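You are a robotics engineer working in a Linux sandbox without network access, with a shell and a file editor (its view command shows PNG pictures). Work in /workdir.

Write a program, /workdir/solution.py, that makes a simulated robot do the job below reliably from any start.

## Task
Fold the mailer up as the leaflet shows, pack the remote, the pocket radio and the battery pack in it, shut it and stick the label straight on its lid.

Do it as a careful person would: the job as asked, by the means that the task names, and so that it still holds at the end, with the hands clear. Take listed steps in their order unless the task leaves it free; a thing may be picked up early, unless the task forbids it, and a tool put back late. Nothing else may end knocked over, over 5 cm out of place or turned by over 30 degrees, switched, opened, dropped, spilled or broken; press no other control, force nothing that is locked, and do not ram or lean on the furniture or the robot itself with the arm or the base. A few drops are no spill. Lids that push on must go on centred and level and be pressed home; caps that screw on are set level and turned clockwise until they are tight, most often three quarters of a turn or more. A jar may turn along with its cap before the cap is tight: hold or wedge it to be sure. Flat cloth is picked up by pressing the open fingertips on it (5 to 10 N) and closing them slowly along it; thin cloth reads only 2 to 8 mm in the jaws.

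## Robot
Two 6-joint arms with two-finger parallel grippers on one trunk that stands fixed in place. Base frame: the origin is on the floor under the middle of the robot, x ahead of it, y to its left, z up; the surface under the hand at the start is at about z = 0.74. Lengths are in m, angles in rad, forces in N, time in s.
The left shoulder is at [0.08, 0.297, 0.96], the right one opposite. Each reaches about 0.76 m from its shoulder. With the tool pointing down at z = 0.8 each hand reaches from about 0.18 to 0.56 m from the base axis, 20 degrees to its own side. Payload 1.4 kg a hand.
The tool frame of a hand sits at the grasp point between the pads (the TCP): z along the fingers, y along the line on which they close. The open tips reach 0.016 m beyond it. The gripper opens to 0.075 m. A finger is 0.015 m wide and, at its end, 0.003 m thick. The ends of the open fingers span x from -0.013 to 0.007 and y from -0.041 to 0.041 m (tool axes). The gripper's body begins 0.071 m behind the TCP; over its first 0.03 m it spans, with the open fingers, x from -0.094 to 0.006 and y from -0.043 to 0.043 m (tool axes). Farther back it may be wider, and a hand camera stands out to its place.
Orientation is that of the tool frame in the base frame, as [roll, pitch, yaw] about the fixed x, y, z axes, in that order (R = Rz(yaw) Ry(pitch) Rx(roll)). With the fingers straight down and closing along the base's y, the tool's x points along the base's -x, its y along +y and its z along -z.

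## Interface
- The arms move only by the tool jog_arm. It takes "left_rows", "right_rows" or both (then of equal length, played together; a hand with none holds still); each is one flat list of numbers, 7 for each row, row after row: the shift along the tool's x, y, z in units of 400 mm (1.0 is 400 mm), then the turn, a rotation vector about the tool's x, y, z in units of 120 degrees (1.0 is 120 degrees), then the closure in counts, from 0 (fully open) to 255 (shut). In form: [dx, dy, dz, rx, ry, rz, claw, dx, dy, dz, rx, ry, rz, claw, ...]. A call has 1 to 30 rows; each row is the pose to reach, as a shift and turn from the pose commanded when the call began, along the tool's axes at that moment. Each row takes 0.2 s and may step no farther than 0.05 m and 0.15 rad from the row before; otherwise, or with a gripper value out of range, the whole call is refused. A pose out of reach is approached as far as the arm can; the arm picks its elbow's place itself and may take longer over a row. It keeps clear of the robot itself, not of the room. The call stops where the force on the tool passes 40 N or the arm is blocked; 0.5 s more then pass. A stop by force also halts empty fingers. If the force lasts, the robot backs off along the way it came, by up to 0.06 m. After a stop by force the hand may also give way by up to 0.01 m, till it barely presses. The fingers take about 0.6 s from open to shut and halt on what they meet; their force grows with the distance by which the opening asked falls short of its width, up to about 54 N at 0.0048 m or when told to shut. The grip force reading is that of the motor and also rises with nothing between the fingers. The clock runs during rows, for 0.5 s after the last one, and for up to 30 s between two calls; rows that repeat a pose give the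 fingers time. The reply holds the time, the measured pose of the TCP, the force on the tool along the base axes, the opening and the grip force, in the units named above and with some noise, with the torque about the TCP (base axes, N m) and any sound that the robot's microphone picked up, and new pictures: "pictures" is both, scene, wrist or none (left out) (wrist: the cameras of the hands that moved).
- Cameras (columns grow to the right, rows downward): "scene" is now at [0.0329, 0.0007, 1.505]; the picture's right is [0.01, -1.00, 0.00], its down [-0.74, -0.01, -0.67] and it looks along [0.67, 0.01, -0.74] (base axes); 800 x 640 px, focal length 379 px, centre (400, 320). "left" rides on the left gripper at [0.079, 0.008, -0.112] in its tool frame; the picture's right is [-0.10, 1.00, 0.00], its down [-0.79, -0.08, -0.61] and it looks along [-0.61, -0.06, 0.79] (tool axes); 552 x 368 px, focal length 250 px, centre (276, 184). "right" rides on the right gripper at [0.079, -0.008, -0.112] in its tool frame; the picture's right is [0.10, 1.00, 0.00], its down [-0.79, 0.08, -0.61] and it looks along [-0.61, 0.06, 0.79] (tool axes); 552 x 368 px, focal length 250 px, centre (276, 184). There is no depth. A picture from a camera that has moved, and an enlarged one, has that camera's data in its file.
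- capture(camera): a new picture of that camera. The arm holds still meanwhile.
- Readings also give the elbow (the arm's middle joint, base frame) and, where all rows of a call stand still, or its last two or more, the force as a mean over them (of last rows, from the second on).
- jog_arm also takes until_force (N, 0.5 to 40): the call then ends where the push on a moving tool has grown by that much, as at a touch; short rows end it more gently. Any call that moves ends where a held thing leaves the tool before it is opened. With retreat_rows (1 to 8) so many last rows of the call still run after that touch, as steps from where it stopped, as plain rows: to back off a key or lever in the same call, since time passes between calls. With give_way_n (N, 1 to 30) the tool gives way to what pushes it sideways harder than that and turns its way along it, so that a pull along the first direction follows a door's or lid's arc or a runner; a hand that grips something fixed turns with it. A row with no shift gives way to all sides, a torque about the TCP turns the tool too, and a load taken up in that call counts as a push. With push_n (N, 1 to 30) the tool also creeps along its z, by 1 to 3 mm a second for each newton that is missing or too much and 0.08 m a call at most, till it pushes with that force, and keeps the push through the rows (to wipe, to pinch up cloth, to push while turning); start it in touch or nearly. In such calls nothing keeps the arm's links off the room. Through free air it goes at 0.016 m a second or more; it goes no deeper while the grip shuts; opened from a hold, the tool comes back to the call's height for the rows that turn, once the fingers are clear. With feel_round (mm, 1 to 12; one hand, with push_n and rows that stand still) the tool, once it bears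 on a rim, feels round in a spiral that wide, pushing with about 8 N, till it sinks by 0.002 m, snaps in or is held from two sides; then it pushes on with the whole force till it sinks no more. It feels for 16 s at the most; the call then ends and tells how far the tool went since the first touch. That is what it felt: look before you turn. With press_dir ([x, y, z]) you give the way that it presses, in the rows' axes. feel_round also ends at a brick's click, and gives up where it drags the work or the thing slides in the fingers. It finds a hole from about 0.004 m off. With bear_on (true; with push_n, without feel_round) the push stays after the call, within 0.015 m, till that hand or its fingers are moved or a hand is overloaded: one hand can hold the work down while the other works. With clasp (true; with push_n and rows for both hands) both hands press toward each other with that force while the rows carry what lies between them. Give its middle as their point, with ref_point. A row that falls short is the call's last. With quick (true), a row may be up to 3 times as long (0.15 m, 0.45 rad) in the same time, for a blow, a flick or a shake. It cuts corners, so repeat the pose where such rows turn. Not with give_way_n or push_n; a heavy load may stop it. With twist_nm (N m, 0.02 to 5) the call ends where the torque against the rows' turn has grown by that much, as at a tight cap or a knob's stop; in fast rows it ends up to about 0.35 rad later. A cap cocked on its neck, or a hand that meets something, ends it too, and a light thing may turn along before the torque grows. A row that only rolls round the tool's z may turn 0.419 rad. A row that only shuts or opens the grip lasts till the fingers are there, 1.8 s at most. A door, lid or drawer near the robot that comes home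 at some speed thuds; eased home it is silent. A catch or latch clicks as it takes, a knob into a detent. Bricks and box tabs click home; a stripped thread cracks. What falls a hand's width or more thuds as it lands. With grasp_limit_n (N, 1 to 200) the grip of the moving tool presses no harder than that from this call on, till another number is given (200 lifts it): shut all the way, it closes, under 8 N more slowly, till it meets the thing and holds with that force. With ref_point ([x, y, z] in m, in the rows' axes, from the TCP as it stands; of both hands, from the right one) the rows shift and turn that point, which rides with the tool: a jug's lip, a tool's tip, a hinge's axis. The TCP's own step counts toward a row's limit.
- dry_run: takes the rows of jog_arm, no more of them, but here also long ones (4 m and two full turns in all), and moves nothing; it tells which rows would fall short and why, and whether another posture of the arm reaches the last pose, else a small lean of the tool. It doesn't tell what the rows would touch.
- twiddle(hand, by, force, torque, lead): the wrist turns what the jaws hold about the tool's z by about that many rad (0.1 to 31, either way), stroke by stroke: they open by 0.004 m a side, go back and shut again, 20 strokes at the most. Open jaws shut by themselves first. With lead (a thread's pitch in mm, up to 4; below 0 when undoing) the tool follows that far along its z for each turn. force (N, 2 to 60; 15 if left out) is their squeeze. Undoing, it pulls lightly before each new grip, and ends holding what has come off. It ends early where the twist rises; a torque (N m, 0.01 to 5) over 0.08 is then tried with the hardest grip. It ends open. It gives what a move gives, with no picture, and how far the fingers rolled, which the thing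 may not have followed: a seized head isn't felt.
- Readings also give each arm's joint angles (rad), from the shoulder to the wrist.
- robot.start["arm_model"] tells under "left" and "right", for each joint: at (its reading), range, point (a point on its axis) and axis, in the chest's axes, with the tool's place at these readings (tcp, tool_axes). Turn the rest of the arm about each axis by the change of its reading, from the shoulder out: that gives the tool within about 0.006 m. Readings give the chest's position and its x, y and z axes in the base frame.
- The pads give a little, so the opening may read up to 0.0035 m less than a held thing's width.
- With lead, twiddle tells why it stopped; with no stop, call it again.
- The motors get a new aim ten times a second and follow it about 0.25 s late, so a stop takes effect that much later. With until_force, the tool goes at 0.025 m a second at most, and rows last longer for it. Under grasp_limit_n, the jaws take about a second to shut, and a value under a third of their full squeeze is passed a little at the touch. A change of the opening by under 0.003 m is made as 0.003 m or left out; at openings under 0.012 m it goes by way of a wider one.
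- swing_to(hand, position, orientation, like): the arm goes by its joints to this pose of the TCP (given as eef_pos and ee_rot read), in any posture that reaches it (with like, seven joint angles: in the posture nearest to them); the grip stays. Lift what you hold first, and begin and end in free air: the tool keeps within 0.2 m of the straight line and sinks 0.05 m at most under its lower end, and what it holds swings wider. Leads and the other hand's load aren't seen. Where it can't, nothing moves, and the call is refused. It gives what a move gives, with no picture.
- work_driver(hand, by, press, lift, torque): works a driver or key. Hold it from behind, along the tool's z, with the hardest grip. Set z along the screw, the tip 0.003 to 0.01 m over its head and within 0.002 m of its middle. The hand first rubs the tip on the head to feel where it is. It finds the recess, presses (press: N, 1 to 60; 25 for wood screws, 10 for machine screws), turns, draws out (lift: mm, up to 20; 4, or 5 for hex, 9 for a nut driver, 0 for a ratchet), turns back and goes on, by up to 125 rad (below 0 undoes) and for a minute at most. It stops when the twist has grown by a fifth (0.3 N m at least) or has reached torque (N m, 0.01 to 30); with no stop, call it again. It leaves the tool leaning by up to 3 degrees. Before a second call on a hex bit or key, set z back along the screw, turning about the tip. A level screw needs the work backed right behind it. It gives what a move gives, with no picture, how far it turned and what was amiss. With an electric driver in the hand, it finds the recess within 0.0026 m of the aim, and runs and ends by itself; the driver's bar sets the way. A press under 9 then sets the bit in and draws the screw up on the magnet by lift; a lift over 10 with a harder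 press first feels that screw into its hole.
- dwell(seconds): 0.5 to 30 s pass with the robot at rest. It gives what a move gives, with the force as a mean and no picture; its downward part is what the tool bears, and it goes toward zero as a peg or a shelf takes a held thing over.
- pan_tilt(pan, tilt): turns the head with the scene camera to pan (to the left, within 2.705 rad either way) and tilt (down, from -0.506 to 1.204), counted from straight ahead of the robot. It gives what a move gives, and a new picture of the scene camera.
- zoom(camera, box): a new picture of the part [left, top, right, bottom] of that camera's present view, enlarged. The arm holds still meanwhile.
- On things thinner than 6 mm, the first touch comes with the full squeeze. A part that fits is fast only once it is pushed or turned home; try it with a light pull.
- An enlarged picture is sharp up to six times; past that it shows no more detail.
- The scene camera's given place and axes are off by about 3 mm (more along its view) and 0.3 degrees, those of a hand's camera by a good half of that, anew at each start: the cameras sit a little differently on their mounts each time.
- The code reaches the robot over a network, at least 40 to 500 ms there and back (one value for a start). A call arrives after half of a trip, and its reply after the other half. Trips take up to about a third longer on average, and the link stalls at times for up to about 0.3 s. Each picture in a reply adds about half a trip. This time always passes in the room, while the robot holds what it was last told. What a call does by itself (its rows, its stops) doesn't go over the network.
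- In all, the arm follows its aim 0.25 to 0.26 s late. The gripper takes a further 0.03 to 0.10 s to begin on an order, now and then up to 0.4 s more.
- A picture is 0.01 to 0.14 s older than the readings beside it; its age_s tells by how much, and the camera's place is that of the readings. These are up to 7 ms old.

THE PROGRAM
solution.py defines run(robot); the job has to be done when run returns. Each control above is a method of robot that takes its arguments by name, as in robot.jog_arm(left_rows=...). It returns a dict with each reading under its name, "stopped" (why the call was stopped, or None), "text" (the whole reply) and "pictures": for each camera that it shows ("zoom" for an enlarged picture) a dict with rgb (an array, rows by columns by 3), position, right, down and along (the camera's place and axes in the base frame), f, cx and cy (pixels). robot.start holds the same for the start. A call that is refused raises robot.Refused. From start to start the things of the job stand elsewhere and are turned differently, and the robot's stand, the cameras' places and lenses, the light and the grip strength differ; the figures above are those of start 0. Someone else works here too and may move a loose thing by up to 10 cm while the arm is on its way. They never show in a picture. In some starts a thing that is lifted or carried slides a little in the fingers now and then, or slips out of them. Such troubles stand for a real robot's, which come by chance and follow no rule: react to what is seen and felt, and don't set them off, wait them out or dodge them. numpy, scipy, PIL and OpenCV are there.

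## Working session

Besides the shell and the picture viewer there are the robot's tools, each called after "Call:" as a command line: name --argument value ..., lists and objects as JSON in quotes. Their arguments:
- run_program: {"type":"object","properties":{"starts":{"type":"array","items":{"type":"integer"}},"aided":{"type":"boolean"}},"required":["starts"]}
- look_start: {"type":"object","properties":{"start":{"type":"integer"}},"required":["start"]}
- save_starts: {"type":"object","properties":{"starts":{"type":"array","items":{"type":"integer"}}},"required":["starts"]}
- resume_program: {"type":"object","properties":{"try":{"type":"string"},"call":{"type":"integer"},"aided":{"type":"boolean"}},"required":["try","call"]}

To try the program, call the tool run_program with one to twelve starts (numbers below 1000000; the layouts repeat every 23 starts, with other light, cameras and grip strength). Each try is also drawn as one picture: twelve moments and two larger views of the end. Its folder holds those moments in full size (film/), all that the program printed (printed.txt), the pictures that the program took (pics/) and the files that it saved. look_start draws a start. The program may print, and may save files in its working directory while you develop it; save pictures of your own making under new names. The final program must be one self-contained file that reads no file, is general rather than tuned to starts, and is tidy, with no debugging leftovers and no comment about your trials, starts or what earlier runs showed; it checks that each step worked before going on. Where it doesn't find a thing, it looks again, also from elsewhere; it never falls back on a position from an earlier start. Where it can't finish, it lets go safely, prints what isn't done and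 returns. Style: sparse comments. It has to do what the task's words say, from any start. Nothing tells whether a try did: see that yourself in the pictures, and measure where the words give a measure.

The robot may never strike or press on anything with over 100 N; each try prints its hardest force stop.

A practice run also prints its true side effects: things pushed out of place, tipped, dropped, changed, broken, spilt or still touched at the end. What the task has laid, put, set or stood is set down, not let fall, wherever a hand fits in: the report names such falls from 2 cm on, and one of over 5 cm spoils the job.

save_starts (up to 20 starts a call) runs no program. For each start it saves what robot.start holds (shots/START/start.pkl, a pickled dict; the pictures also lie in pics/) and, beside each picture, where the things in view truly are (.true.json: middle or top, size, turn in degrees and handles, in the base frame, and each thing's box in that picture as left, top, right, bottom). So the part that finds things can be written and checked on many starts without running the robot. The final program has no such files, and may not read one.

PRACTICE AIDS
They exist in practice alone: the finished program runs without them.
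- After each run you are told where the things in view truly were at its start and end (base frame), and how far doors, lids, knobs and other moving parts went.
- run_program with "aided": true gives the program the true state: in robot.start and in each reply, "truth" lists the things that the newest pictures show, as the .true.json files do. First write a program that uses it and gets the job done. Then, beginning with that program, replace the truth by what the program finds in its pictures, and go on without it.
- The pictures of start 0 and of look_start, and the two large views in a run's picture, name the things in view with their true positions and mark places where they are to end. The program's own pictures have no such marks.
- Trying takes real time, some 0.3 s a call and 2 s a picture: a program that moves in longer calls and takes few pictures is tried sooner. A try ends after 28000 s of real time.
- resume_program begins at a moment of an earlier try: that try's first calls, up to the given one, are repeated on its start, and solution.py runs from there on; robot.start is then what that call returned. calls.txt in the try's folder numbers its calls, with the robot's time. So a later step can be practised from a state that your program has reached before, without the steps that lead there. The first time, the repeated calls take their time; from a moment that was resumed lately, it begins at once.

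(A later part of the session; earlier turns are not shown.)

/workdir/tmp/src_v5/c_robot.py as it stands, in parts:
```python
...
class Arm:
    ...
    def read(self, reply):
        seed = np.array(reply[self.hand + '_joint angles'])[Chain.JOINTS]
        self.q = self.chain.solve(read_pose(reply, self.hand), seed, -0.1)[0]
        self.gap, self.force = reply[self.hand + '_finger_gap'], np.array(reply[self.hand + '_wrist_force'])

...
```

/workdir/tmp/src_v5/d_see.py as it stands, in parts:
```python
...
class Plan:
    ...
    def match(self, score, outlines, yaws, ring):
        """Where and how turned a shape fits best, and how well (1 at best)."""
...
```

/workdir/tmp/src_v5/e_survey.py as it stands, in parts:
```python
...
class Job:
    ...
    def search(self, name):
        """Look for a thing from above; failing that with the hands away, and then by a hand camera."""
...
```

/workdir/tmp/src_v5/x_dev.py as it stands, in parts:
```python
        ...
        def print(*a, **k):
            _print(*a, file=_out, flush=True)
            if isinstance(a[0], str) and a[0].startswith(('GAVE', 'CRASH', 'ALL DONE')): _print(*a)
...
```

```bash
cd /workdir; cat > tmp/c6.py <<'EOF'
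import re,sys,glob,os
for run in sorted(glob.glob('runs/05[1-8]_start*')):
    if not os.path.exists(run+'/log.txt'): continue
    T=open(run+'/log.txt').read(); st={}
    for part in T.split('== STEP')[1:]:
        head=part.split('\n')[0]; S='L' if 'left' in head else 'R'; out=''
        if 'lock the' in head: out=' '.join(f'{k}={st.get(k+S*(k not in ("back","lid","front")),0)}' for k in ('outer','top','inner','wing','lid','back','front','bear','fear'))
        for l in part.split('\n'):
            for k,v in re.findall(r'(\w+)=(-?\d+)',l): st[k]=v
            if re.search(r'raise the \w+ side',head):
                f=lambda: f'{st.get("outer"+S)}/{st.get("top"+S,0)}/{st.get("inner"+S,0)} '
                if re.match(r'\d+ (fold \((90, (10|60)|74))',l): out+=f()
                if 'LOOK' in l and 'outer'+S+':' in l and 'top'+S+':' in l and out and not out.endswith(') '): out+='=> '+f()+'(est '+'/'.join(re.search(k+S+r':(-?\d+)',l)[1] for k in ('outer','top','inner'))+') '
        if out: print(run[5:].replace('_start','_'),head[1:14],S,out[:170])
EOF
python3 tmp/c6.py | sort -k2,2n -s
```

```text
052_0 9 raise the l L 90/10/8 90/40/16 87/33/55 => 50/18/30 (est 47/36/14) 
052_10 9 raise the l L 90/7/4 90/36/13 90/47/10 => 51/26/2 (est 49/32/-3) 
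052_11 9 raise the l L 90/6/3 90/37/16 90/43/23 => 50/23/10 (est 48/32/3) 
052_3 9 raise the l L 90/6/4 90/40/16 90/44/29 => 50/23/14 (est 48/34/4) 
052_6 9 raise the l L 86/7/0 90/7/0 90/2/0 => 64/2/0 (est 62/11/-7) 90/10/8 90/45/14 86/45/38 => 51/22/20 (est 45/48/4) 81/22/20 81/42/35 75/50/47 => 51/26/25 (est 49/41/12) 
052_8 9 raise the l L 90/11/7 90/40/19 86/37/48 => 49/18/26 (est 47/36/10) 
052_9 9 raise the l L 90/8/4 90/38/13 90/43/18 => 50/23/8 (est 49/31/1) 
058_1 9 raise the l L 90/11/6 90/42/18 87/34/57 => 50/19/31 (est 48/41/11) 
058_13 9 raise the l L 90/11/8 90/47/15 87/47/38 => 50/24/20 (est 48/38/7) 
058_17 9 raise the l L 90/10/6 90/42/18 86/42/46 => 50/20/25 (est 47/36/10) 
058_18 9 raise the l L 90/9/6 90/40/20 87/44/38 => 49/22/20 (est 48/36/7) 
058_20 9 raise the l L 90/11/7 90/45/14 86/42/42 => 50/22/22 (est 48/36/10) 
058_21 9 raise the l L 90/9/4 90/41/12 90/48/18 => 50/26/9 (est 48/36/1) 
058_22 9 raise the l L 90/10/6 90/42/16 86/38/45 => 49/19/24 (est 47/38/8) 
052_0 12 raise the  R 90/9/4 90/45/19 90/42/36 => 50/21/19 (est 48/39/3) 
052_10 12 raise the  R 90/9/6 90/45/15 90/45/37 => 50/23/20 (est 48/34/10) 
052_11 12 raise the  R 91/12/8 91/52/15 86/52/45 => 50/26/24 (est 46/53/1) 
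052_3 12 raise the  R 90/10/7 90/43/15 87/47/38 => 50/24/20 (est 44/50/1) 
052_6 12 raise the  R 90/10/6 90/44/14 86/40/43 => 50/20/23 (est 48/34/12) 
052_8 12 raise the  R 90/13/9 90/42/22 86/39/49 => 50/19/27 (est 46/49/1) 
052_9 12 raise the  R 90/11/8 90/44/14 90/49/26 => 49/26/12 (est 48/34/5) 
058_1 12 raise the  R 90/12/9 90/39/26 87/34/56 => 50/18/31 (est 48/36/15) 
058_13 12 raise the  R 90/11/7 90/44/17 87/40/42 => 50/21/23 (est 48/35/11) 
058_17 12 raise the  R 90/12/6 90/41/18 86/38/50 => 49/19/27 (est 47/45/3) 
058_18 12 raise the  R 90/11/5 90/41/16 90/37/39 => 49/19/20 (est 48/32/9) 
058_20 12 raise the  R 90/10/4 90/42/18 86/38/45 => 50/20/24 (est 48/26/21) 
058_21 12 raise the  R 90/9/7 90/43/20 86/40/46 => 50/20/25 (est 44/35/19) 
058_22 12 raise the  R 90/12/8 90/41/19 87/36/48 => 49/19/26 (est 48/37/10) 
052_0 14 lock the r R outer=50 top=21 inner=19 wing=-1 lid=18 back=84 front=92 bear=87 fear=90
052_10 14 lock the r R outer=50 top=23 inner=20 wing=-1 lid=13 back=86 front=89 bear=88 fear=91
052_11 14 lock the r R outer=50 top=27 inner=24 wing=-2 lid=36 back=80 front=85 bear=83 fear=91
052_3 14 lock the r R outer=50 top=24 inner=20 wing=-6 lid=14 back=91 front=87 bear=88 fear=87
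052_6 14 lock the r R outer=50 top=20 inner=23 wing=-1 lid=24 back=83 front=89 bear=88 fear=89
052_8 14 lock the r R outer=50 top=19 inner=27 wing=-1 lid=24 back=84 front=91 bear=88 fear=89
052_9 14 lock the r R outer=49 top=26 inner=12 wing=2 lid=12 back=86 front=90 bear=87 fear=88
058_1 14 lock the r R outer=50 top=18 inner=31 wing=-2 lid=7 back=86 front=88 bear=88 fear=90
058_13 14 lock the r R outer=50 top=21 inner=23 wing=-3 lid=5 back=87 front=89 bear=89 fear=89
058_17 14 lock the r R outer=49 top=19 inner=27 wing=0 lid=4 back=87 front=90 bear=88 fear=89
058_18 14 lock the r R outer=49 top=19 inner=20 wing=-8 lid=11 back=86 front=90 bear=88 fear=87
058_20 14 lock the r R outer=50 top=20 inner=24 wing=0 lid=5 back=88 front=90 bear=88 fear=89
058_21 14 lock the r R outer=50 top=20 inner=25 wing=-10 lid=12 back=87 front=90 bear=88 fear=90
058_22 14 lock the r R outer=49 top=19 inner=26 wing=-11 lid=10 back=87 front=90 bear=90 fear=89
052_0 15 lock the l L outer=50 top=18 inner=30 wing=7 lid=18 back=84 front=86 bear=85 fear=88
052_10 15 lock the l L outer=38 top=23 inner=2 wing=8 lid=13 back=86 front=89 bear=90 fear=88
052_11 15 lock the l L outer=47 top=23 inner=10 wing=6 lid=31 back=80 front=82 bear=90 fear=88
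052_3 15 lock the l L outer=50 top=23 inner=14 wing=6 lid=14 back=86 front=87 bear=87 fear=88
052_6 15 lock the l L outer=51 top=26 inner=25 wing=8 lid=19 back=83 front=89 bear=83 fear=89
052_8 15 lock the l L outer=49 top=18 inner=26 wing=6 lid=24 back=84 front=88 bear=88 fear=88
058_13 15 lock the l L outer=50 top=24 inner=20 wing=-1 lid=5 back=87 front=89 bear=90 fear=87
058_17 15 lock the l L outer=50 top=20 inner=25 wing=10 lid=4 back=87 front=87 bear=88 fear=87
058_18 15 lock the l L outer=49 top=22 inner=20 wing=0 lid=11 back=86 front=87 bear=87 fear=89
058_20 15 lock the l L outer=50 top=22 inner=22 wing=10 lid=5 back=88 front=90 bear=88 fear=89
058_21 15 lock the l L outer=50 top=26 inner=9 wing=10 lid=12 back=87 front=90 bear=87 fear=88
058_22 15 lock the l L outer=49 top=19 inner=24 wing=10 lid=10 back=87 front=87 bear=88 fear=87
```

```bash
cd /workdir && wc -l src/*.py && cat src/g_fold.py
```

```text
   120 src/a_core.py
   104 src/b_model.py
   367 src/c_robot.py
   263 src/d_see.py
   154 src/d_track.py
   202 src/e_survey.py
   104 src/f_plan.py
    92 src/f_slide.py
   444 src/g_fold.py
   129 src/h_shut.py
   167 src/i_pack.py
   104 src/j_label.py
   170 src/k_run.py
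   126 src/x_dev.py
  2546 total


# ---------------------------------------------------------------- holding the mailer
def side_of(job, arm):
    """The sign of the mailer's x on this arm's side, and the letter of the panels there."""
    return (-1, 'L') if arm is job.left else (1, 'R')


def inward(job, arm, tip, azimuth, tilt, roll=0.0):
    """A pose written for the right hand; the left hand gets its mirror image."""
    if arm is job.left:
        return job.tool((-tip[0], tip[1], tip[2]), 180 - azimuth, tilt, -roll)
    return job.tool(tip, azimuth, tilt, roll)


def by_finger(job, T, gap, toward):
    """Shift a pose so that the open finger on the given side is where the shut tips were."""
    return shifted(T, -np.sign(T[:3, 1] @ job.way(*toward)) * gap / 2 * T[:3, 1])


def hold_down(job, arm, xs, ys, azimuths, avoid, states, claw=SHUT, tilts=(35, 20, 45, 10), rolls=(0, 180, -30, 30, -60, 60, -90, 90), first=None, z=CARD * 1000, force=17):
    """Press the card on the table, clear of the other hand's stroke; that hand goes to `first` meanwhile."""
    def stroke(x, y, *turn):
        return [inward(job, arm, (x, y, z + 2), *turn)] * len(states)
    option, _ = choose(job, arm, stroke, (xs, ys, azimuths, tilts, rolls), states, gap_for(claw), avoid, 'a place to hold the mailer')
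    arm.held = stroke(*option)[0]
    go_both(job, {arm: (shifted(arm.held, 0.025 * UP), claw), **({other(job, arm): first} if first else {})})
    job.bot.move({arm: [shifted(arm.held, h * UP) for h in (0.008, 0.003, -0.001)] + [arm.pressing(arm.held, -f * UP) for f in (2.5, 4, force)]}, speed=0.1)
    say(job, arm, 'hold')


def let_go(job, arm, lift=0.025):
    job.bot.move({arm: [arm.held, shifted(arm.held, lift * UP)]})


def clamp_pose(job, arm, out, z, stands):
    """Once the box stands, the hand stays above what lies in it and off the lid's folds."""
    return inward(job, arm, (52, -64 - out, max(z, 35 + z / 2)), 180, 42) if stands else inward(job, arm, (20, -64 - out, z), 180, 30)


def clamp(job, arm):
    """Take the front wall by its faces, stand it upright and press it on the table."""
    stands = 'front' in job.locked
    out, gap = (0, 0.026) if stands else (33 * cos(job.angles['front']), 0.075)
    go(job, arm, clamp_pose(job, arm, out, 85, stands), claw_for(gap))
    job.bot.move({arm: [clamp_pose(job, arm, out, 14, stands), (clamp_pose(job, arm, out, 11, stands), claw_for(min(gap, 0.045)))]})
    job.bot.move({arm: (clamp_pose(job, arm, 0, 10, stands), SHUT)}, speed=0.02, rest=6, grasp_limit_n=35)
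    say(job, arm, f'clamped {arm.gap}')
    if not 0.0005 < arm.gap < 0.007:
        raise Trouble('the front wall is not in the fingers')
    arm.held, job.holder = shifted(clamp_pose(job, arm, 0, 10, stands), -0.004 * UP), arm
    job.bot.move({arm: arm.pressing(arm.held, -15 * UP)}, speed=0.1)
    job.angles['front'] = 89


def unclamp(job, arm):
    out, gap = (0, 0.026) if 'front' in job.locked else (0.008, 0.075)
    job.bot.move({arm: shifted(arm.held, 0.005 * UP)})
    job.bot.grip({arm: claw_for(gap)}, grasp_limit_n=200)
    job.holder = None
    job.bot.move({arm: [shifted(arm.held, job.way(0, -out, z)) for z in (0.014, 0.088 - job.tip_of(arm)[2] / 1000)]})


def hold_with(job, arm):
    """Have this hand, or none, hold the mailer."""
    if job.holder is arm:
        return
    job.free_view()
    if job.holder:
        unclamp(job, job.holder)
        job.free_view()
        job.look()
    if arm:
        clamp(job, arm)
        job.look()


def carry(job, arm, goal):
    """A hand takes the box to a new place and presses it down there."""
    for _ in range(3):
        if near_to(job.B, goal, 0.015, 3.5):
            return
        hold_with(job, arm)
        job.free_view()
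        step = goal @ inv(job.B)
        way = [shifted(T, 0.008 * UP) for T in (arm.held, step @ arm.held)]
        arm.held, job.B = step @ arm.held, goal
        job.bot.move({arm: way + [arm.held]}, speed=0.1)
        if arm.gap < 0.0005:
            raise Trouble('the mailer slipped out of the fingers')
        job.bot.move({arm: arm.pressing(arm.held, -14 * UP)}, speed=0.1)
        say(job, arm, 'carried')
        job.look()


# ---------------------------------------------------------------- folding
def front_edge(angle):
    return vec(-64 - 65.3 * cos(angle), 65.3 * sin(angle))


def by_corner(job, T, gap, corner, lean):
    """Lean a pose sideways, and shift it so that the corner of its nearer finger is at the given place."""
    R = rot(job.way(0, rad(lean), 0)) @ T[:3, :3]
    return pose(R, job.at(*corner) - R @ vec(0.0065, -np.sign(R[:, 1] @ job.way(0, 1, 0)) * gap / 2, TIP))


def front_pad(job, arm, angle, tilt, x, lean):
    """One open finger lies against the front wall's edge, its tip reaching under the wall."""
    s, slope = side_of(job, arm)[0], min(tilt, 90 - angle)
    y, z = front_edge(angle) + 14 * vec(sin(slope), -cos(slope))
    return by_corner(job, inward(job, arm, (0, 0, 0), 90, tilt, -90), 0.075, (s * x, y, max(z, 5)), s * lean)


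def front_push(job, arm, angle, *option):
    """The aim that drives the wall on; while the edge rides on the pad it is also pushed toward its crease."""
    along, across = np.interp(angle, (10, 25, 60, 140), (1, 7, 7, 5)), np.interp(angle, (10, 18, 35, 55), (2, 5, 5, 0))
    force = job.way(0, along * sin(angle) + across * cos(angle), along * cos(angle) - across * sin(angle))
    return arm.pressing(front_pad(job, arm, angle, *option), force, job.at(side_of(job, arm)[0] * option[1], *front_edge(angle)))


def crease_front(job):
    """One finger presses the base while the other draws the front wall's edge up."""
    bot, arm = job.bot, job.right

    def pinch(x, y, z, tilt):
        return by_corner(job, job.tool((0, 0, 0), 90, tilt, -90), arm.gap, (x, y, z), 22)

    def near_pad():
        return apply(inv(job.B) @ arm.now, [0.0065, -np.sign(arm.now[:3, 1] @ job.way(0, 1, 0)) * arm.gap / 2, TIP]) * 1000

    def follow_pad():
        job.B = shifted(job.B, job.way(0, near_pad()[1] - edge, 0) / 1000)

    def turned(angle):
        return hinge(job.at(0, -64, 1.5), job.way(-1, 0, 0), rad(angle)) @ pinch(x, edge, 0, 3)

    def lifted(angle):
        return arm.pressing(turned(angle), job.way(0, 2, -20), job.at(x, -60, 3))
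    edge = front_edge(job.angles.get('front', 0))[0]
    go(job, job.left, rest_pose(job.left))
    go(job, arm, pinch(30, -137, 35, 8), OPEN)
    bot.move({arm: pinch(30, -137, 6, 8)})
    bot.settle({arm: pinch(30, -137, 6, 8)}, 0.002, 1)
    bot.move({arm: arm.pressing(pinch(30, -137, 0, 8), -1.5 * UP, job.at(30, -137, 0))}, speed=0.04, rest=1)
    say(job, arm, f'down {near_pad()}')
    for ahead in (3, 8, 13, 18):
        bot.move({arm: arm.pressing(pinch(38 + ahead, edge + ahead, 0, 8), job.way(1.5, 1.5, -1.5), job.at(41, edge, 0))}, speed=0.04)
        say(job, arm, f'touch {near_pad()}')
        if near_pad()[1] > edge + 1.5:
            break
    follow_pad()
    x = near_pad()[0]
    early = (0, -2, 2, -4, 1)[job.tries]
    bot.move({arm: [arm.pressing(pinch(x, edge, 0, 3), job.way(0, 0.5, -4)), lifted(early - 2)]}, speed=0.08)
    say(job, arm, f'pressed {near_pad()}')
    for angle, gap in ((-2, 0.0715), (0, 0.068), (1.5, 0.0645), (3.5, 0.061)):
        bot.move({arm: (lifted(early + angle), claw_for(gap))}, grasp_limit_n=28, rest=1)
        say(job, arm, f'squeezed {arm.gap} {bot.reply["right_gripper_force"]} {near_pad()}')
    follow_pad()
    last = next(a for a in range(48, 0, -2) if arm.slack(arm.joints_for(turned(a), arm.q, -0.3)[0]) > 0.12)
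    for part in ((8, 14, 21), (28, 35), ((35 + last) / 2, last)):
        bot.move({arm: [(lifted(a), claw_for(0.057)) for a in part]}, speed=0.07, heed_slips=True)
        say(job, arm, f'lifted {arm.gap} {bot.reply["right_gripper_force"]} {near_pad()}')
        if bot.reply['stopped'] or arm.gap < 0.058:
            break
    bot.wait(4)
    say(job, arm, f'waited {arm.gap}')
    bot.move({arm: (shifted(arm.now, 0.002 * UP), claw_for(0.057))})
    bot.grip({arm: OPEN}, grasp_limit_n=200)
    bot.move({arm: [shifted(arm.aim, job.way(0, -0.012, 0.015)), pinch(x, -150, 70, 0)]})
    job.look(front=26)


def need_front_crease(job):
    if job.angles['front'] < 12:
        crease_front(job)
    if job.angles['front'] < 9:
        raise Trouble('the front wall lies flat')


def behind_back(x, angle, r, out=0):
    """A point on the outer face of the back wall and lid, r from the crease."""
    return x, 64 + r * cos(angle) + out * sin(angle), r * sin(angle) - out * cos(angle)


def raise_back(job):
    """The right hand rocks the blank on its front crease; the left gets under the lid's wing and lifts."""
    bot, left, right = job.bot, job.left, job.right

    def pad(angle, azimuth, twist, x=-120):
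        return by_finger(job, job.tool(behind_back(x, angle, 150), azimuth, 60 + min(angle, 30) / 4, twist * angle - 90), 0.075, (0, 0, -1))
    need_front_crease(job)
    low = np.clip(job.angles['front'] / 3, 5, 11)
    arc = (low, 20, 35, 60, 80, 95)
    option, swept = choose(job, left, lambda *o: [pad(a, *o) for a in arc] + [shifted(pad(low, *o, -175), 0.02 * UP), pad(32, *o, -185)],
                           ((25, 30, 20, 35, 42), (0.4, 0.3, 0.5, 0.2, 0)), [{'back': a + 9} for a in arc], 0.075, name='the lid')
    right.held = job.tool((30, -110, 5), 90, 0, -90)
    go_both(job, {left: (shifted(pad(low, *option, -175), 0.02 * UP), OPEN), right: (shifted(right.held, 0.05 * UP), SHUT)})
    bot.move({right: [shifted(right.held, 0.007 * UP), right.pressing(right.held, -6 * UP)]}, speed=0.1)
    say(job, right, 'seesaw')
    bot.move({left: [pad(low, *option, -175), pad(low, *option)]})
    let_go(job, right, 0.06)
    say(job, left, 'under')
    hold_down(job, right, (0, 20, 40), (25, 18), (160, 140, 180, 120), swept, [{'back': a + 5} for a in arc])
    bot.move({left: [left.pressing(pad(a, *option), job.way(1, 0, 0) + 3 * job.normal('back', back=a)) for a in (18, 30, 45, 60, 75, 85, 95)]}, speed=0.1)
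    say(job, left, 'lifted')
    bot.wait(3)
    bot.move({left: [pad(a, *option) for a in (75, 60, 45, 35)] + [pad(32, *option, -185)]})
    let_go(job, right)
    job.angles['wingL'] += 8
    job.look(back=48)


def overfold_back(job):
    """Draw the lid over by its far end, where that takes little force; slide down to the back wall and press that till its crease has set."""
    bot, left, right = job.bot, job.left, job.right
    start = job.angles['back'] - 12
    slopes = np.maximum((start, start + 22, 82, 105, 135, 128, 128), start + 12 * np.arange(7).clip(0, 3))

    def at(k, *values):
        return np.interp(k, range(7), values)

    def radius(k):
        return at(k, 140, 150, 205, 210, 200, 130, 56)

    def tip(k, turn, tilt, roll, angle=None):
        point = behind_back(at(k, -120, -112, -66, -62, -55, -40, -25), angle or at(k, *slopes), radius(k), 3)
        return job.tool(point, at(k, 22, 15, 0, -8, -15, -20, -25) + turn, at(k, 58, 58, tilt, tilt - 4, tilt - 12, 38, 30), at(k, -90, -90, *[roll] * 5))

    def press(k, force, angle=None, drag=0.0):
        slope = angle or at(k, *slopes)
        return tip(k, *option, angle), force * (job.normal('back', back=slope) + drag * job.normal('back', back=slope + 90))

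    def reached():
        _, y, z = job.tip_of(left) - vec(0, 64, 1.5)
        return np.hypot(y, z), 180 - np.degrees(np.arctan2(z, -y) - np.arcsin(4 / max(np.hypot(y, z), 20)))
    ks, after = np.arange(0, 6.1, 0.5), ((6, 153), (6, 140), (5.5, 125), (4.8, 110), (3.6, 95), (2.6, 82))
    states = [{'back': max(start + 12, at(k, *slopes) + 3)} for k in ks] + [{'back': min(angle + 6, 153)} for _, angle in after]
    option, swept = choose(job, left, lambda *o: [tip(k, *o) for k in ks] + [tip(k, *o, angle) for k, angle in after],
                           ((0, 8, -8, 16, -16), (58, 50, 65), (-90, -60, -120, -30)), states, name='the lid')
    hold_down(job, right, (205, 195), (10, -10), (180, 165, 195, 150), swept, states[:-5], OPEN, (35, 20, 10, 42), (0, 180),
              first=(shifted(tip(0, *option), job.way(-0.05, 0, 0)), SHUT))
    bot.move({left: [left.pressing(*press(k, min(k, 2))) for k in ks[:9]]}, speed=0.12)
    say(job, left, f'over {reached()}')
    for k in (4.4, 4.85, 5.2, 5.5, 5.7, 5.9, 6, 6, 6, 6):
        bot.steer({left: press(k, 450 / radius(k), drag=0.6)}, speed=0.08)
        say(job, left, f'slide {radius(k):.0f} {_f(reached())} trim {_f(left.trim * 1e3)}')
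        if k == 6 and reached()[0] < 61:
            break
    for angle in (140, 150, 156, 156, 156, 156):
        bot.steer({left: press(6, 9, angle)}, 0.6, speed=0.05, rest=5 * (angle > 150))
        say(job, left, f'pressed {_f(reached())} trim {_f(left.trim * 1e3)}')
    bot.move({left: [tip(k, *option, angle) for k, angle in after[1:]]})
    let_go(job, right)
    job.look(back=92, bearL=-30, bearR=-30, lid=0, front=job.angles['front'])
    if job.angles['front'] < 38:
        raise_front(job, left, 1)


def raise_front(job, arm, passes):
    """One open finger gets under the creased front wall and pushes it over."""
    bot, holder = job.bot, other(job, arm)
    need_front_crease(job)
    for last, ys, gap in ((86, (-8, 0), 0.075), (140, (25, 32), 0.045))[:passes]:
        arc = np.linspace(job.angles['front'] - 6, last, 6)
        states = [{'front': a + 3} for a in arc]
        option, swept = choose(job, arm, lambda *o: [front_pad(job, arm, a, *o) for a in arc], ((20, 15, 10, 25), (35, 20, 50), (20, 12)), states, 0.075, name='the front wall')
        hold_down(job, holder, (30, 50, 70), ys, (180,), swept, states, claw_for(gap), (35, 28, 42, 20), (0, 180),
                  first=(shifted(front_pad(job, arm, arc[0], *option), job.way(0, -0.015, 0.003)), OPEN))
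        bot.move({arm: front_pad(job, arm, arc[0], *option), holder: holder.pressing(holder.held, job.way(0, -3, -17))})
        bot.move({arm: [front_push(job, arm, a, *option) for a in np.linspace(arc[0], last, 11)[1:]]}, speed=0.1)
        say(job, arm, f'front {last}')
        bot.wait(4)
        bot.move({arm: [front_pad(job, arm, a, *option) for a in np.linspace(last - 10, 0.55 * last - 18, 5)]})
        let_go(job, holder)
        job.look(front=0.55 * last)


def fold_ear(job, arm, kind):
    s, letter = side_of(job, arm)
    ear, t = kind + letter, -1 if kind == 'fear' else 1

    def tip(angle, first, last, tilt, roll):
        point = job.on(ear, s * 145, t * 90, -4, **{ear: angle}) * [s, 1, 1]
        return inward(job, arm, point, 180 + t * np.interp(angle, (0, 150), (first, last)), tilt, roll)
    first = min(job.angles.get(ear, 0), 0) - 25
    arc, holder = np.linspace(first, 145, 15), other(job, arm)
    option, _ = choose(job, arm, lambda *o: [tip(a, *o) for a in arc], ((40, 25, 10, -5), (-20, -35, 0, -50), (45, 35, 55, 63), (90, 45, 0, 135, 180)),
                       [{ear: max(a, first + 25)} for a in arc], 0, holder.balls(holder.q, 0), 'an ear')
    go(job, arm, tip(first, *option), SHUT)
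    job.bot.move({arm: [arm.pressing(tip(a, *option), (3.5 - a / 100) * job.normal(ear, **{ear: a})) for a in np.linspace(first + 30, 148 + 4 * t, 10)]}, speed=0.12)
    say(job, arm, ear)
    job.bot.wait(5)
    job.bot.move({arm: [tip(a, *option) for a in (135, 120, 100, 80, 60, 45)]})
    job.look(**{ear: 80})


def lean_back(job, arm, panel, angle, force):
    """Push the lid away from the robot, out of the hands' way; `panel` is the one whose crease gives."""
    holder, first = other(job, arm), job.angles.get(panel, 0) + 7

    def tip(a, azimuth, tilt, roll):
        return inward(job, arm, job.on('lid', 70, 225, 6, **{panel: a}), azimuth, tilt, roll)
    arc = np.linspace(first, angle, 4)
    option, _ = choose(job, arm, lambda *o: [tip(a, *o) for a in arc], ((115, 100, 130), (55, 45, 65), (90, 0, -90, 45)),
                       [{panel: a - 3} for a in arc], 0, holder.balls(holder.q, 0), 'the lid')
    go(job, arm, tip(first, *option), SHUT)
    job.bot.move({arm: [arm.pressing(tip(a, *option), -force * job.normal('lid', **{panel: a})) for a in arc[1:]]}, speed=0.1, rest=int(3 * force))
    say(job, arm, 'leant')
    job.bot.move({arm: [tip(a, *option) for a in arc[-2::-1]]})
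    job.look(**{panel: 0.45 * angle + 0.55 * (first - 7)})


def stand_up(job, arm, panel, angle, rests_at, seconds):
    """Push the lid forward from behind; `panel` is the one whose crease gives."""
    holder, first = other(job, arm), job.angles[panel] - 10

    def tip(a, azimuth, tilt, roll, x=75):
        return inward(job, arm, job.on('lid', x, 214, -3, **{panel: a}), azimuth, tilt, roll)
    option, _ = choose(job, arm, lambda *o: [tip(first, *o, 170), tip(first, *o), tip(angle, *o)], ((180, 195, 165), (50, 40, 60), (90, 45, 0)),
                       [{}, {}, {panel: angle + 4}], 0, holder.balls(holder.q, 0), 'the lid')
    go(job, arm, tip(first, *option, 170), SHUT)
    job.bot.move({arm: [tip(a, *option) for a in np.linspace(first, angle, 4)]}, speed=0.1, rest=5 * seconds)
    say(job, arm, 'upright')
    job.bot.move({arm: [tip(first, *option), tip(first, *option, 170)]}, speed=0.1)
    job.look(**{panel: rests_at})


def side_pose(job, arm, tip, tilt, gap, y, lean):
    """The hand leans toward the robot, clear of the lid; `tip` is the inner fingertip."""
    T = inward(job, arm, (tip[0], y, tip[2]), 180, tilt, 90)
    T = hinge(apply(T, [0, 0, TIP]), job.way(1, 0, 0), rad(lean)) @ T
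    return by_finger(job, T, gap, (-side_of(job, arm)[0], 0, 0))


def on_side(job, outer, rolled, r):
    """A point on the outer face of the side, r beyond the top of the outer wall."""
    return job.on('innerR' if r > 0 else 'outerR', 168 + r, 0, -3, outerR=outer, topR=min(rolled, 90), innerR=max(rolled - 90, 0))


def side_push(job, arm, outer, rolled, r, tilt, gap, force, place):
    """A row in which the inner fingertip pushes on the side; from the level position on it pushes straight down."""
    slope = outer + (min(rolled, 180 - outer) if r > 0 else 0)
    push = force * job.way(-side_of(job, arm)[0] * sin(slope), 0, cos(slope))
    return arm.pressing(side_pose(job, arm, on_side(job, outer, rolled, r), tilt, gap, *place), push), claw_for(gap)


def side_place(job, arm, steps, state):
    letter, holder = side_of(job, arm)[1], other(job, arm)
    return choose(job, arm, lambda *place: [side_pose(job, arm, tip, tilt, gap, *place) for tip, tilt, gap in steps], ((-15, -25, -35), (12, 20, 28)),
                  [state] * len(steps), max(s[2] for s in steps), holder.balls(holder.q, 0), 'the side', [n + letter for n in ('outer', 'top', 'inner', 'fear', 'bear')])[0]


def crease_side(job, arm):
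    """The clamp tips the box so that a finger gets under the side; the finger lifts the outer wall and folds its top over."""
    bot, holder = job.bot, other(job, arm)
    s, letter = side_of(job, arm)
    lift = [(a, 0, -18, 58 - a / 4, 0, 6) for a in (17, 25, 37, 45, 62, 70, 82, 90)]
    fold = [(90, 5, 15, 35, 0, 5), (90, 10, 38, 32, 0, 5), (90, 35, 38, 25, 0, 5), (90, 60, 38, 20, 0, 5), (80, 85, 38, 20, 0, 5), (74, 98, 38, 20, 0, 5)]
    place = side_place(job, arm, [((245, 0, 10), 58, 0)] + [(on_side(job, *p[:3]), *p[3:5]) for p in lift[::7] + fold[1::2]], {})

    def under(x, z):
        return side_pose(job, arm, (x, 0, z), 58, 0, *place)
    go(job, arm, under(260, 16), SHUT)
    bot.move({holder: [holder.held, hinge(job.at(-s * job.half_width(-s), 0, 0), job.way(0, -s, 0), np.arctan(58 / (238 + job.half_width(-s)))) @ holder.held]})
    say(job, holder, 'tilted')
    bot.move({arm: [under(245, 10), under(210, 10)]}, speed=0.08)
    bot.move({holder: [holder.held, holder.pressing(holder.held, -15 * UP)]}, speed=0.1)
    bot.move({arm: [arm.pressing(under(x, 10), job.way(-3 * s, 0, 3)) for x in (185, 165, 148)] + [side_push(job, arm, *p, place) for p in lift]}, speed=0.09)
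    say(job, arm, 'outer up')
    for p in fold:
        bot.move({arm: side_push(job, arm, *p, place)}, speed=0.06)
        say(job, arm, f'fold {p}')
    bot.wait(4)
    say(job, arm, 'held')
    bot.move({arm: [side_pose(job, arm, on_side(job, outer, rolled, 42), 35, 0, *place) for outer, rolled in ((60, 100), (54, 80), (48, 60), (42, 50))]})
    job.look(**{'outer' + letter: 50, 'top' + letter: 60, 'inner' + letter: 10})


def latch_side(job, arm):
    """The open fingers straddle the side, roll the inner wall down and squeeze its tabs into the slots."""
    bot = job.bot
    s, letter = side_of(job, arm)
    if s * job.on('inner' + letter, s * 238, 0, 0)[0] > 138 and job.on('wing' + letter, s * 148, 185, 3)[1] < 63:
        # The rising side would catch on the rim of the lid's wing.
        twist_wing(job, arm, -36)
        job.look(**{'wing' + letter: -16})
    outer, rolled = job.angles['outer' + letter], job.angles['top' + letter] + job.angles['inner' + letter]
    level = max(rolled, 90)
    steps = [(outer - 8, rolled - 12, 42, 45, 0.06, 0), (outer + 5, rolled, 42, 42, 0.06, 2), (72, (rolled + level) / 2, 42, 30, 0.06, 3), (88, level, 42, 12, 0.056, 4),
             (90, level + 8, 40, 0, 0.054, 6), (90, 118, 42, 0, 0.052, 8), (90, 135, 42, 0, 0.042, 10)]
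    place = side_place(job, arm, [(on_side(job, *p[:3]), *p[3:5]) for p in steps[::2]], {'back': 90})
    go(job, arm, *side_push(job, arm, *steps[0], place))
    for p in steps[1:]:
        bot.move({arm: side_push(job, arm, *p, place)}, speed=0.06)
        say(job, arm, f'roll {p}')
    holder = other(job, arm)

    def squeeze(gap, z, force):
        T = side_pose(job, arm, (104.7 - 1000 * gap, 0, z), 0, gap, *place)
        bot.move({arm: (arm.pressing(T, -force * UP), claw_for(gap)), holder: holder.pressing(holder.held, -8 * UP)}, speed=0.04, rest=2)
        say(job, arm, f'gap {gap} {arm.gap} {bot.reply[arm.hand + "_gripper_force"]}')
    bot.clicks = 0
    for gap in (0.033, 0.026, 0.019):
        squeeze(gap, 20, 4)
    for _ in range(2):
        for gap, z, force in ((0.014, 20, 2), (0.0105, 16, 5), (0.0105, 5, 8)):
            squeeze(gap, z, force)
        bot.wait(1)
        if bot.clicks:
            break
    bot.move({arm: (side_pose(job, arm, (87, 0, 12), 0, 0.026, *place), claw_for(0.026))}, speed=0.05)
    bot.move({arm: side_pose(job, arm, (87, 0, 95), 0, 0.026, *place)})
    shut, sprung = ({n + letter: a for n, a in zip(('outer', 'top', 'inner'), angles)} for angles in ((90, 85, 95), (52, 35, 30)))
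    job.look(failed=None if bot.clicks else sprung, back=90, **shut)
    if job.angles['outer' + letter] > 84:
        shut.update({'fear' + letter: 90, 'bear' + letter: 90})
        job.angles.update(shut, front=90, back=90)
        job.locked.update(shut, ['front', 'back'] * bool(job.locked))
        for y in (-10, -30):
            if bot.clicks < 2:
                press_wall_top(job, arm, y)


def press_wall_top(job, arm, y):
    """Shut fingertips press a side wall down, so that its tabs go home."""
    holder = other(job, arm)

    def top(tilt, roll, z=68):
        return inward(job, arm, (101, y, z), 180, tilt, roll)
    option, _ = choose(job, arm, lambda *o: [top(*o)], ((5, 15, 25), (0, 180, 45, 135, 90)), avoid=holder.balls(holder.q, 0), name='the top of a wall')
    go(job, arm, top(*option, 88), SHUT)
    job.bot.move({arm: [top(*option), arm.pressing(top(*option, 66), -16 * UP)]}, speed=0.06, rest=4)
    say(job, arm, 'top pressed')
    job.bot.move({arm: [top(*option), top(*option, 95)]})


def by_faces(job, panel, state, point, direction, flip, back=0):
    """The pose that holds a panel at `point`, the fingers lying in its plane along `direction` (degrees, flat blank)."""
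    along = vec(cos(direction), sin(direction), 0)
    T = tool_at(vec(*point, 1.5) / 1000 - back * along, along, flip * np.cross(UP, along))
    return panel_frames(job.B, {**job.angles, **state})[panel] @ T
```

```bash
cd /workdir && cat tmp/e060.py
```

```text
S0 = (65, ((7, 62), (15, 59)))
S1 = (69, ((5, 65.8), (10, 62.6), (15, 59)))
S2 = (68.6, ((2.5, 68.6), (5, 65.4), (7.5, 65.4), (10, 62.2), (12.5, 62.2), (15, 59)))
VARIANTS = dict(A=(S0, 0, 20, 0), B=(S0, -10, 20, 0), C=(S1, 0, 20, 0), D=(S1, 22, 20, 0), E=(S1, -10, 20, 0), F=(S2, 0, 20, 0), G=(S0, 0, 24, 0), H=(S0, 22, 24, 1))
def trial(job, key):
    bot = job.bot
    (pre, rows), lean, fz, swap = VARIANTS[key]
    arm = job.left if (job.B[1, 3] > 0.04) != swap else job.right
    s = side_of(job, arm)[0]; cx = 0.0065 if lean >= 0 else -0.006
    def pinch(x, y, z, tilt):
        R = rot(job.way(0, rad(s * lean), 0)) @ inward(job, arm, (0, 0, 0), 90, tilt, -90)[:3, :3]
        return pose(R, job.at(s * x, y, z) - R @ vec(cx, -np.sign(R[:, 1] @ job.way(0, 1, 0)) * arm.gap / 2, TIP))
    def near_pad():
        return apply(inv(job.B) @ arm.now, [cx, -np.sign(arm.now[:3, 1] @ job.way(0, 1, 0)) * arm.gap / 2, TIP]) * 1000 * [s, 1, 1]
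    def follow_pad():
        job.B = shifted(job.B, job.way(0, near_pad()[1] - edge, 0) / 1000)
    def turned(angle):
        return hinge(job.at(0, -64, 1.5), job.way(-1, 0, 0), rad(angle)) @ pinch(x, edge, 0, 3)
    def lifted(angle):
        return arm.pressing(turned(angle), job.way(0, 3, -fz), job.at(s * x, -60, 3))
    edge = front_edge(0)[0]
    go(job, other(job, arm), rest_pose(other(job, arm)))
    go(job, arm, pinch(30, -137, 35, 8), OPEN)
    bot.move({arm: pinch(30, -137, 6, 8)})
    bot.settle({arm: pinch(30, -137, 6, 8)}, 0.002, 1)
    bot.move({arm: arm.pressing(pinch(30, -137, 0, 8), -1.5 * UP, job.at(s * 30, -137, 0))}, speed=0.04, rest=1)
    z0 = near_pad()[2]; b0 = np.array(truth(bot.reply)['mailer']['centre']); f0 = angles_of(bot.reply)['front']
    for ahead in (3, 8, 13, 18):
        bot.move({arm: arm.pressing(pinch(38 + ahead, edge + ahead, 0, 8), job.way(1.5 * s, 1.5, -1.5), job.at(s * 41, edge, 0))}, speed=0.04)
        if near_pad()[1] > edge + 1.5:
            break
    follow_pad()
    x = near_pad()[0]
    bot.move({arm: [arm.pressing(pinch(x, edge, 0, 3), job.way(0, 0.5, -4)), lifted(0)]}, speed=0.06, grasp_limit_n=28)
    p = near_pad(); b1 = np.array(truth(bot.reply)['mailer']['centre'])
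    bot.move({arm: (lifted(0), claw_for(pre / 1000))}, rest=2)
    mid = f'{arm.gap * 1e3:.1f} {bot.reply[arm.hand + "_gripper_force"]:.0f}N w{angles_of(bot.reply)["front"]:.1f}'
    follow_pad()
    bot.move({arm: [(lifted(a), claw_for(g / 1000)) for a, g in rows]}, speed=0.075, heed_slips=True)
    b2 = np.array(truth(bot.reply)['mailer']['centre'])
    print(f'TRIAL {key} {arm.hand[0]} f0 {f0:.1f} p {p[1]:.0f} {p[2] - z0:.1f} {mid} -> F {angles_of(bot.reply)["front"]:.0f} gap {arm.gap * 1e3:.1f} {bot.reply[arm.hand + "_gripper_force"]:.0f}N slid {(b1 - b0)[0] * 1e3:.0f} {(b2 - b0)[0] * 1e3:.0f} {bot.reply["stopped"] or ""}')
    bot.move({arm: (shifted(arm.now, 0.002 * UP), claw_for(0.059))})
    bot.grip({arm: OPEN}, grasp_limit_n=200)
    bot.move({arm: [shifted(arm.aim, job.way(0, -0.012, 0.015)), pinch(x, -150, 70, 0)]})
    job.look(front=1)
def run(robot):
    job = dev_run(robot, 0, 2, quiet=True)
    keys = list(VARIANTS); np.random.default_rng(int(job.B[0, 3] * 1e6)).shuffle(keys)
    for key in keys:
        try:
            bring(job, 'work', None)
            trial(job, key)
        except Trouble as t:
            print('TRIAL', key, 'trouble', t)
            withdraw(job); job.look()
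    save('log', _log)
```

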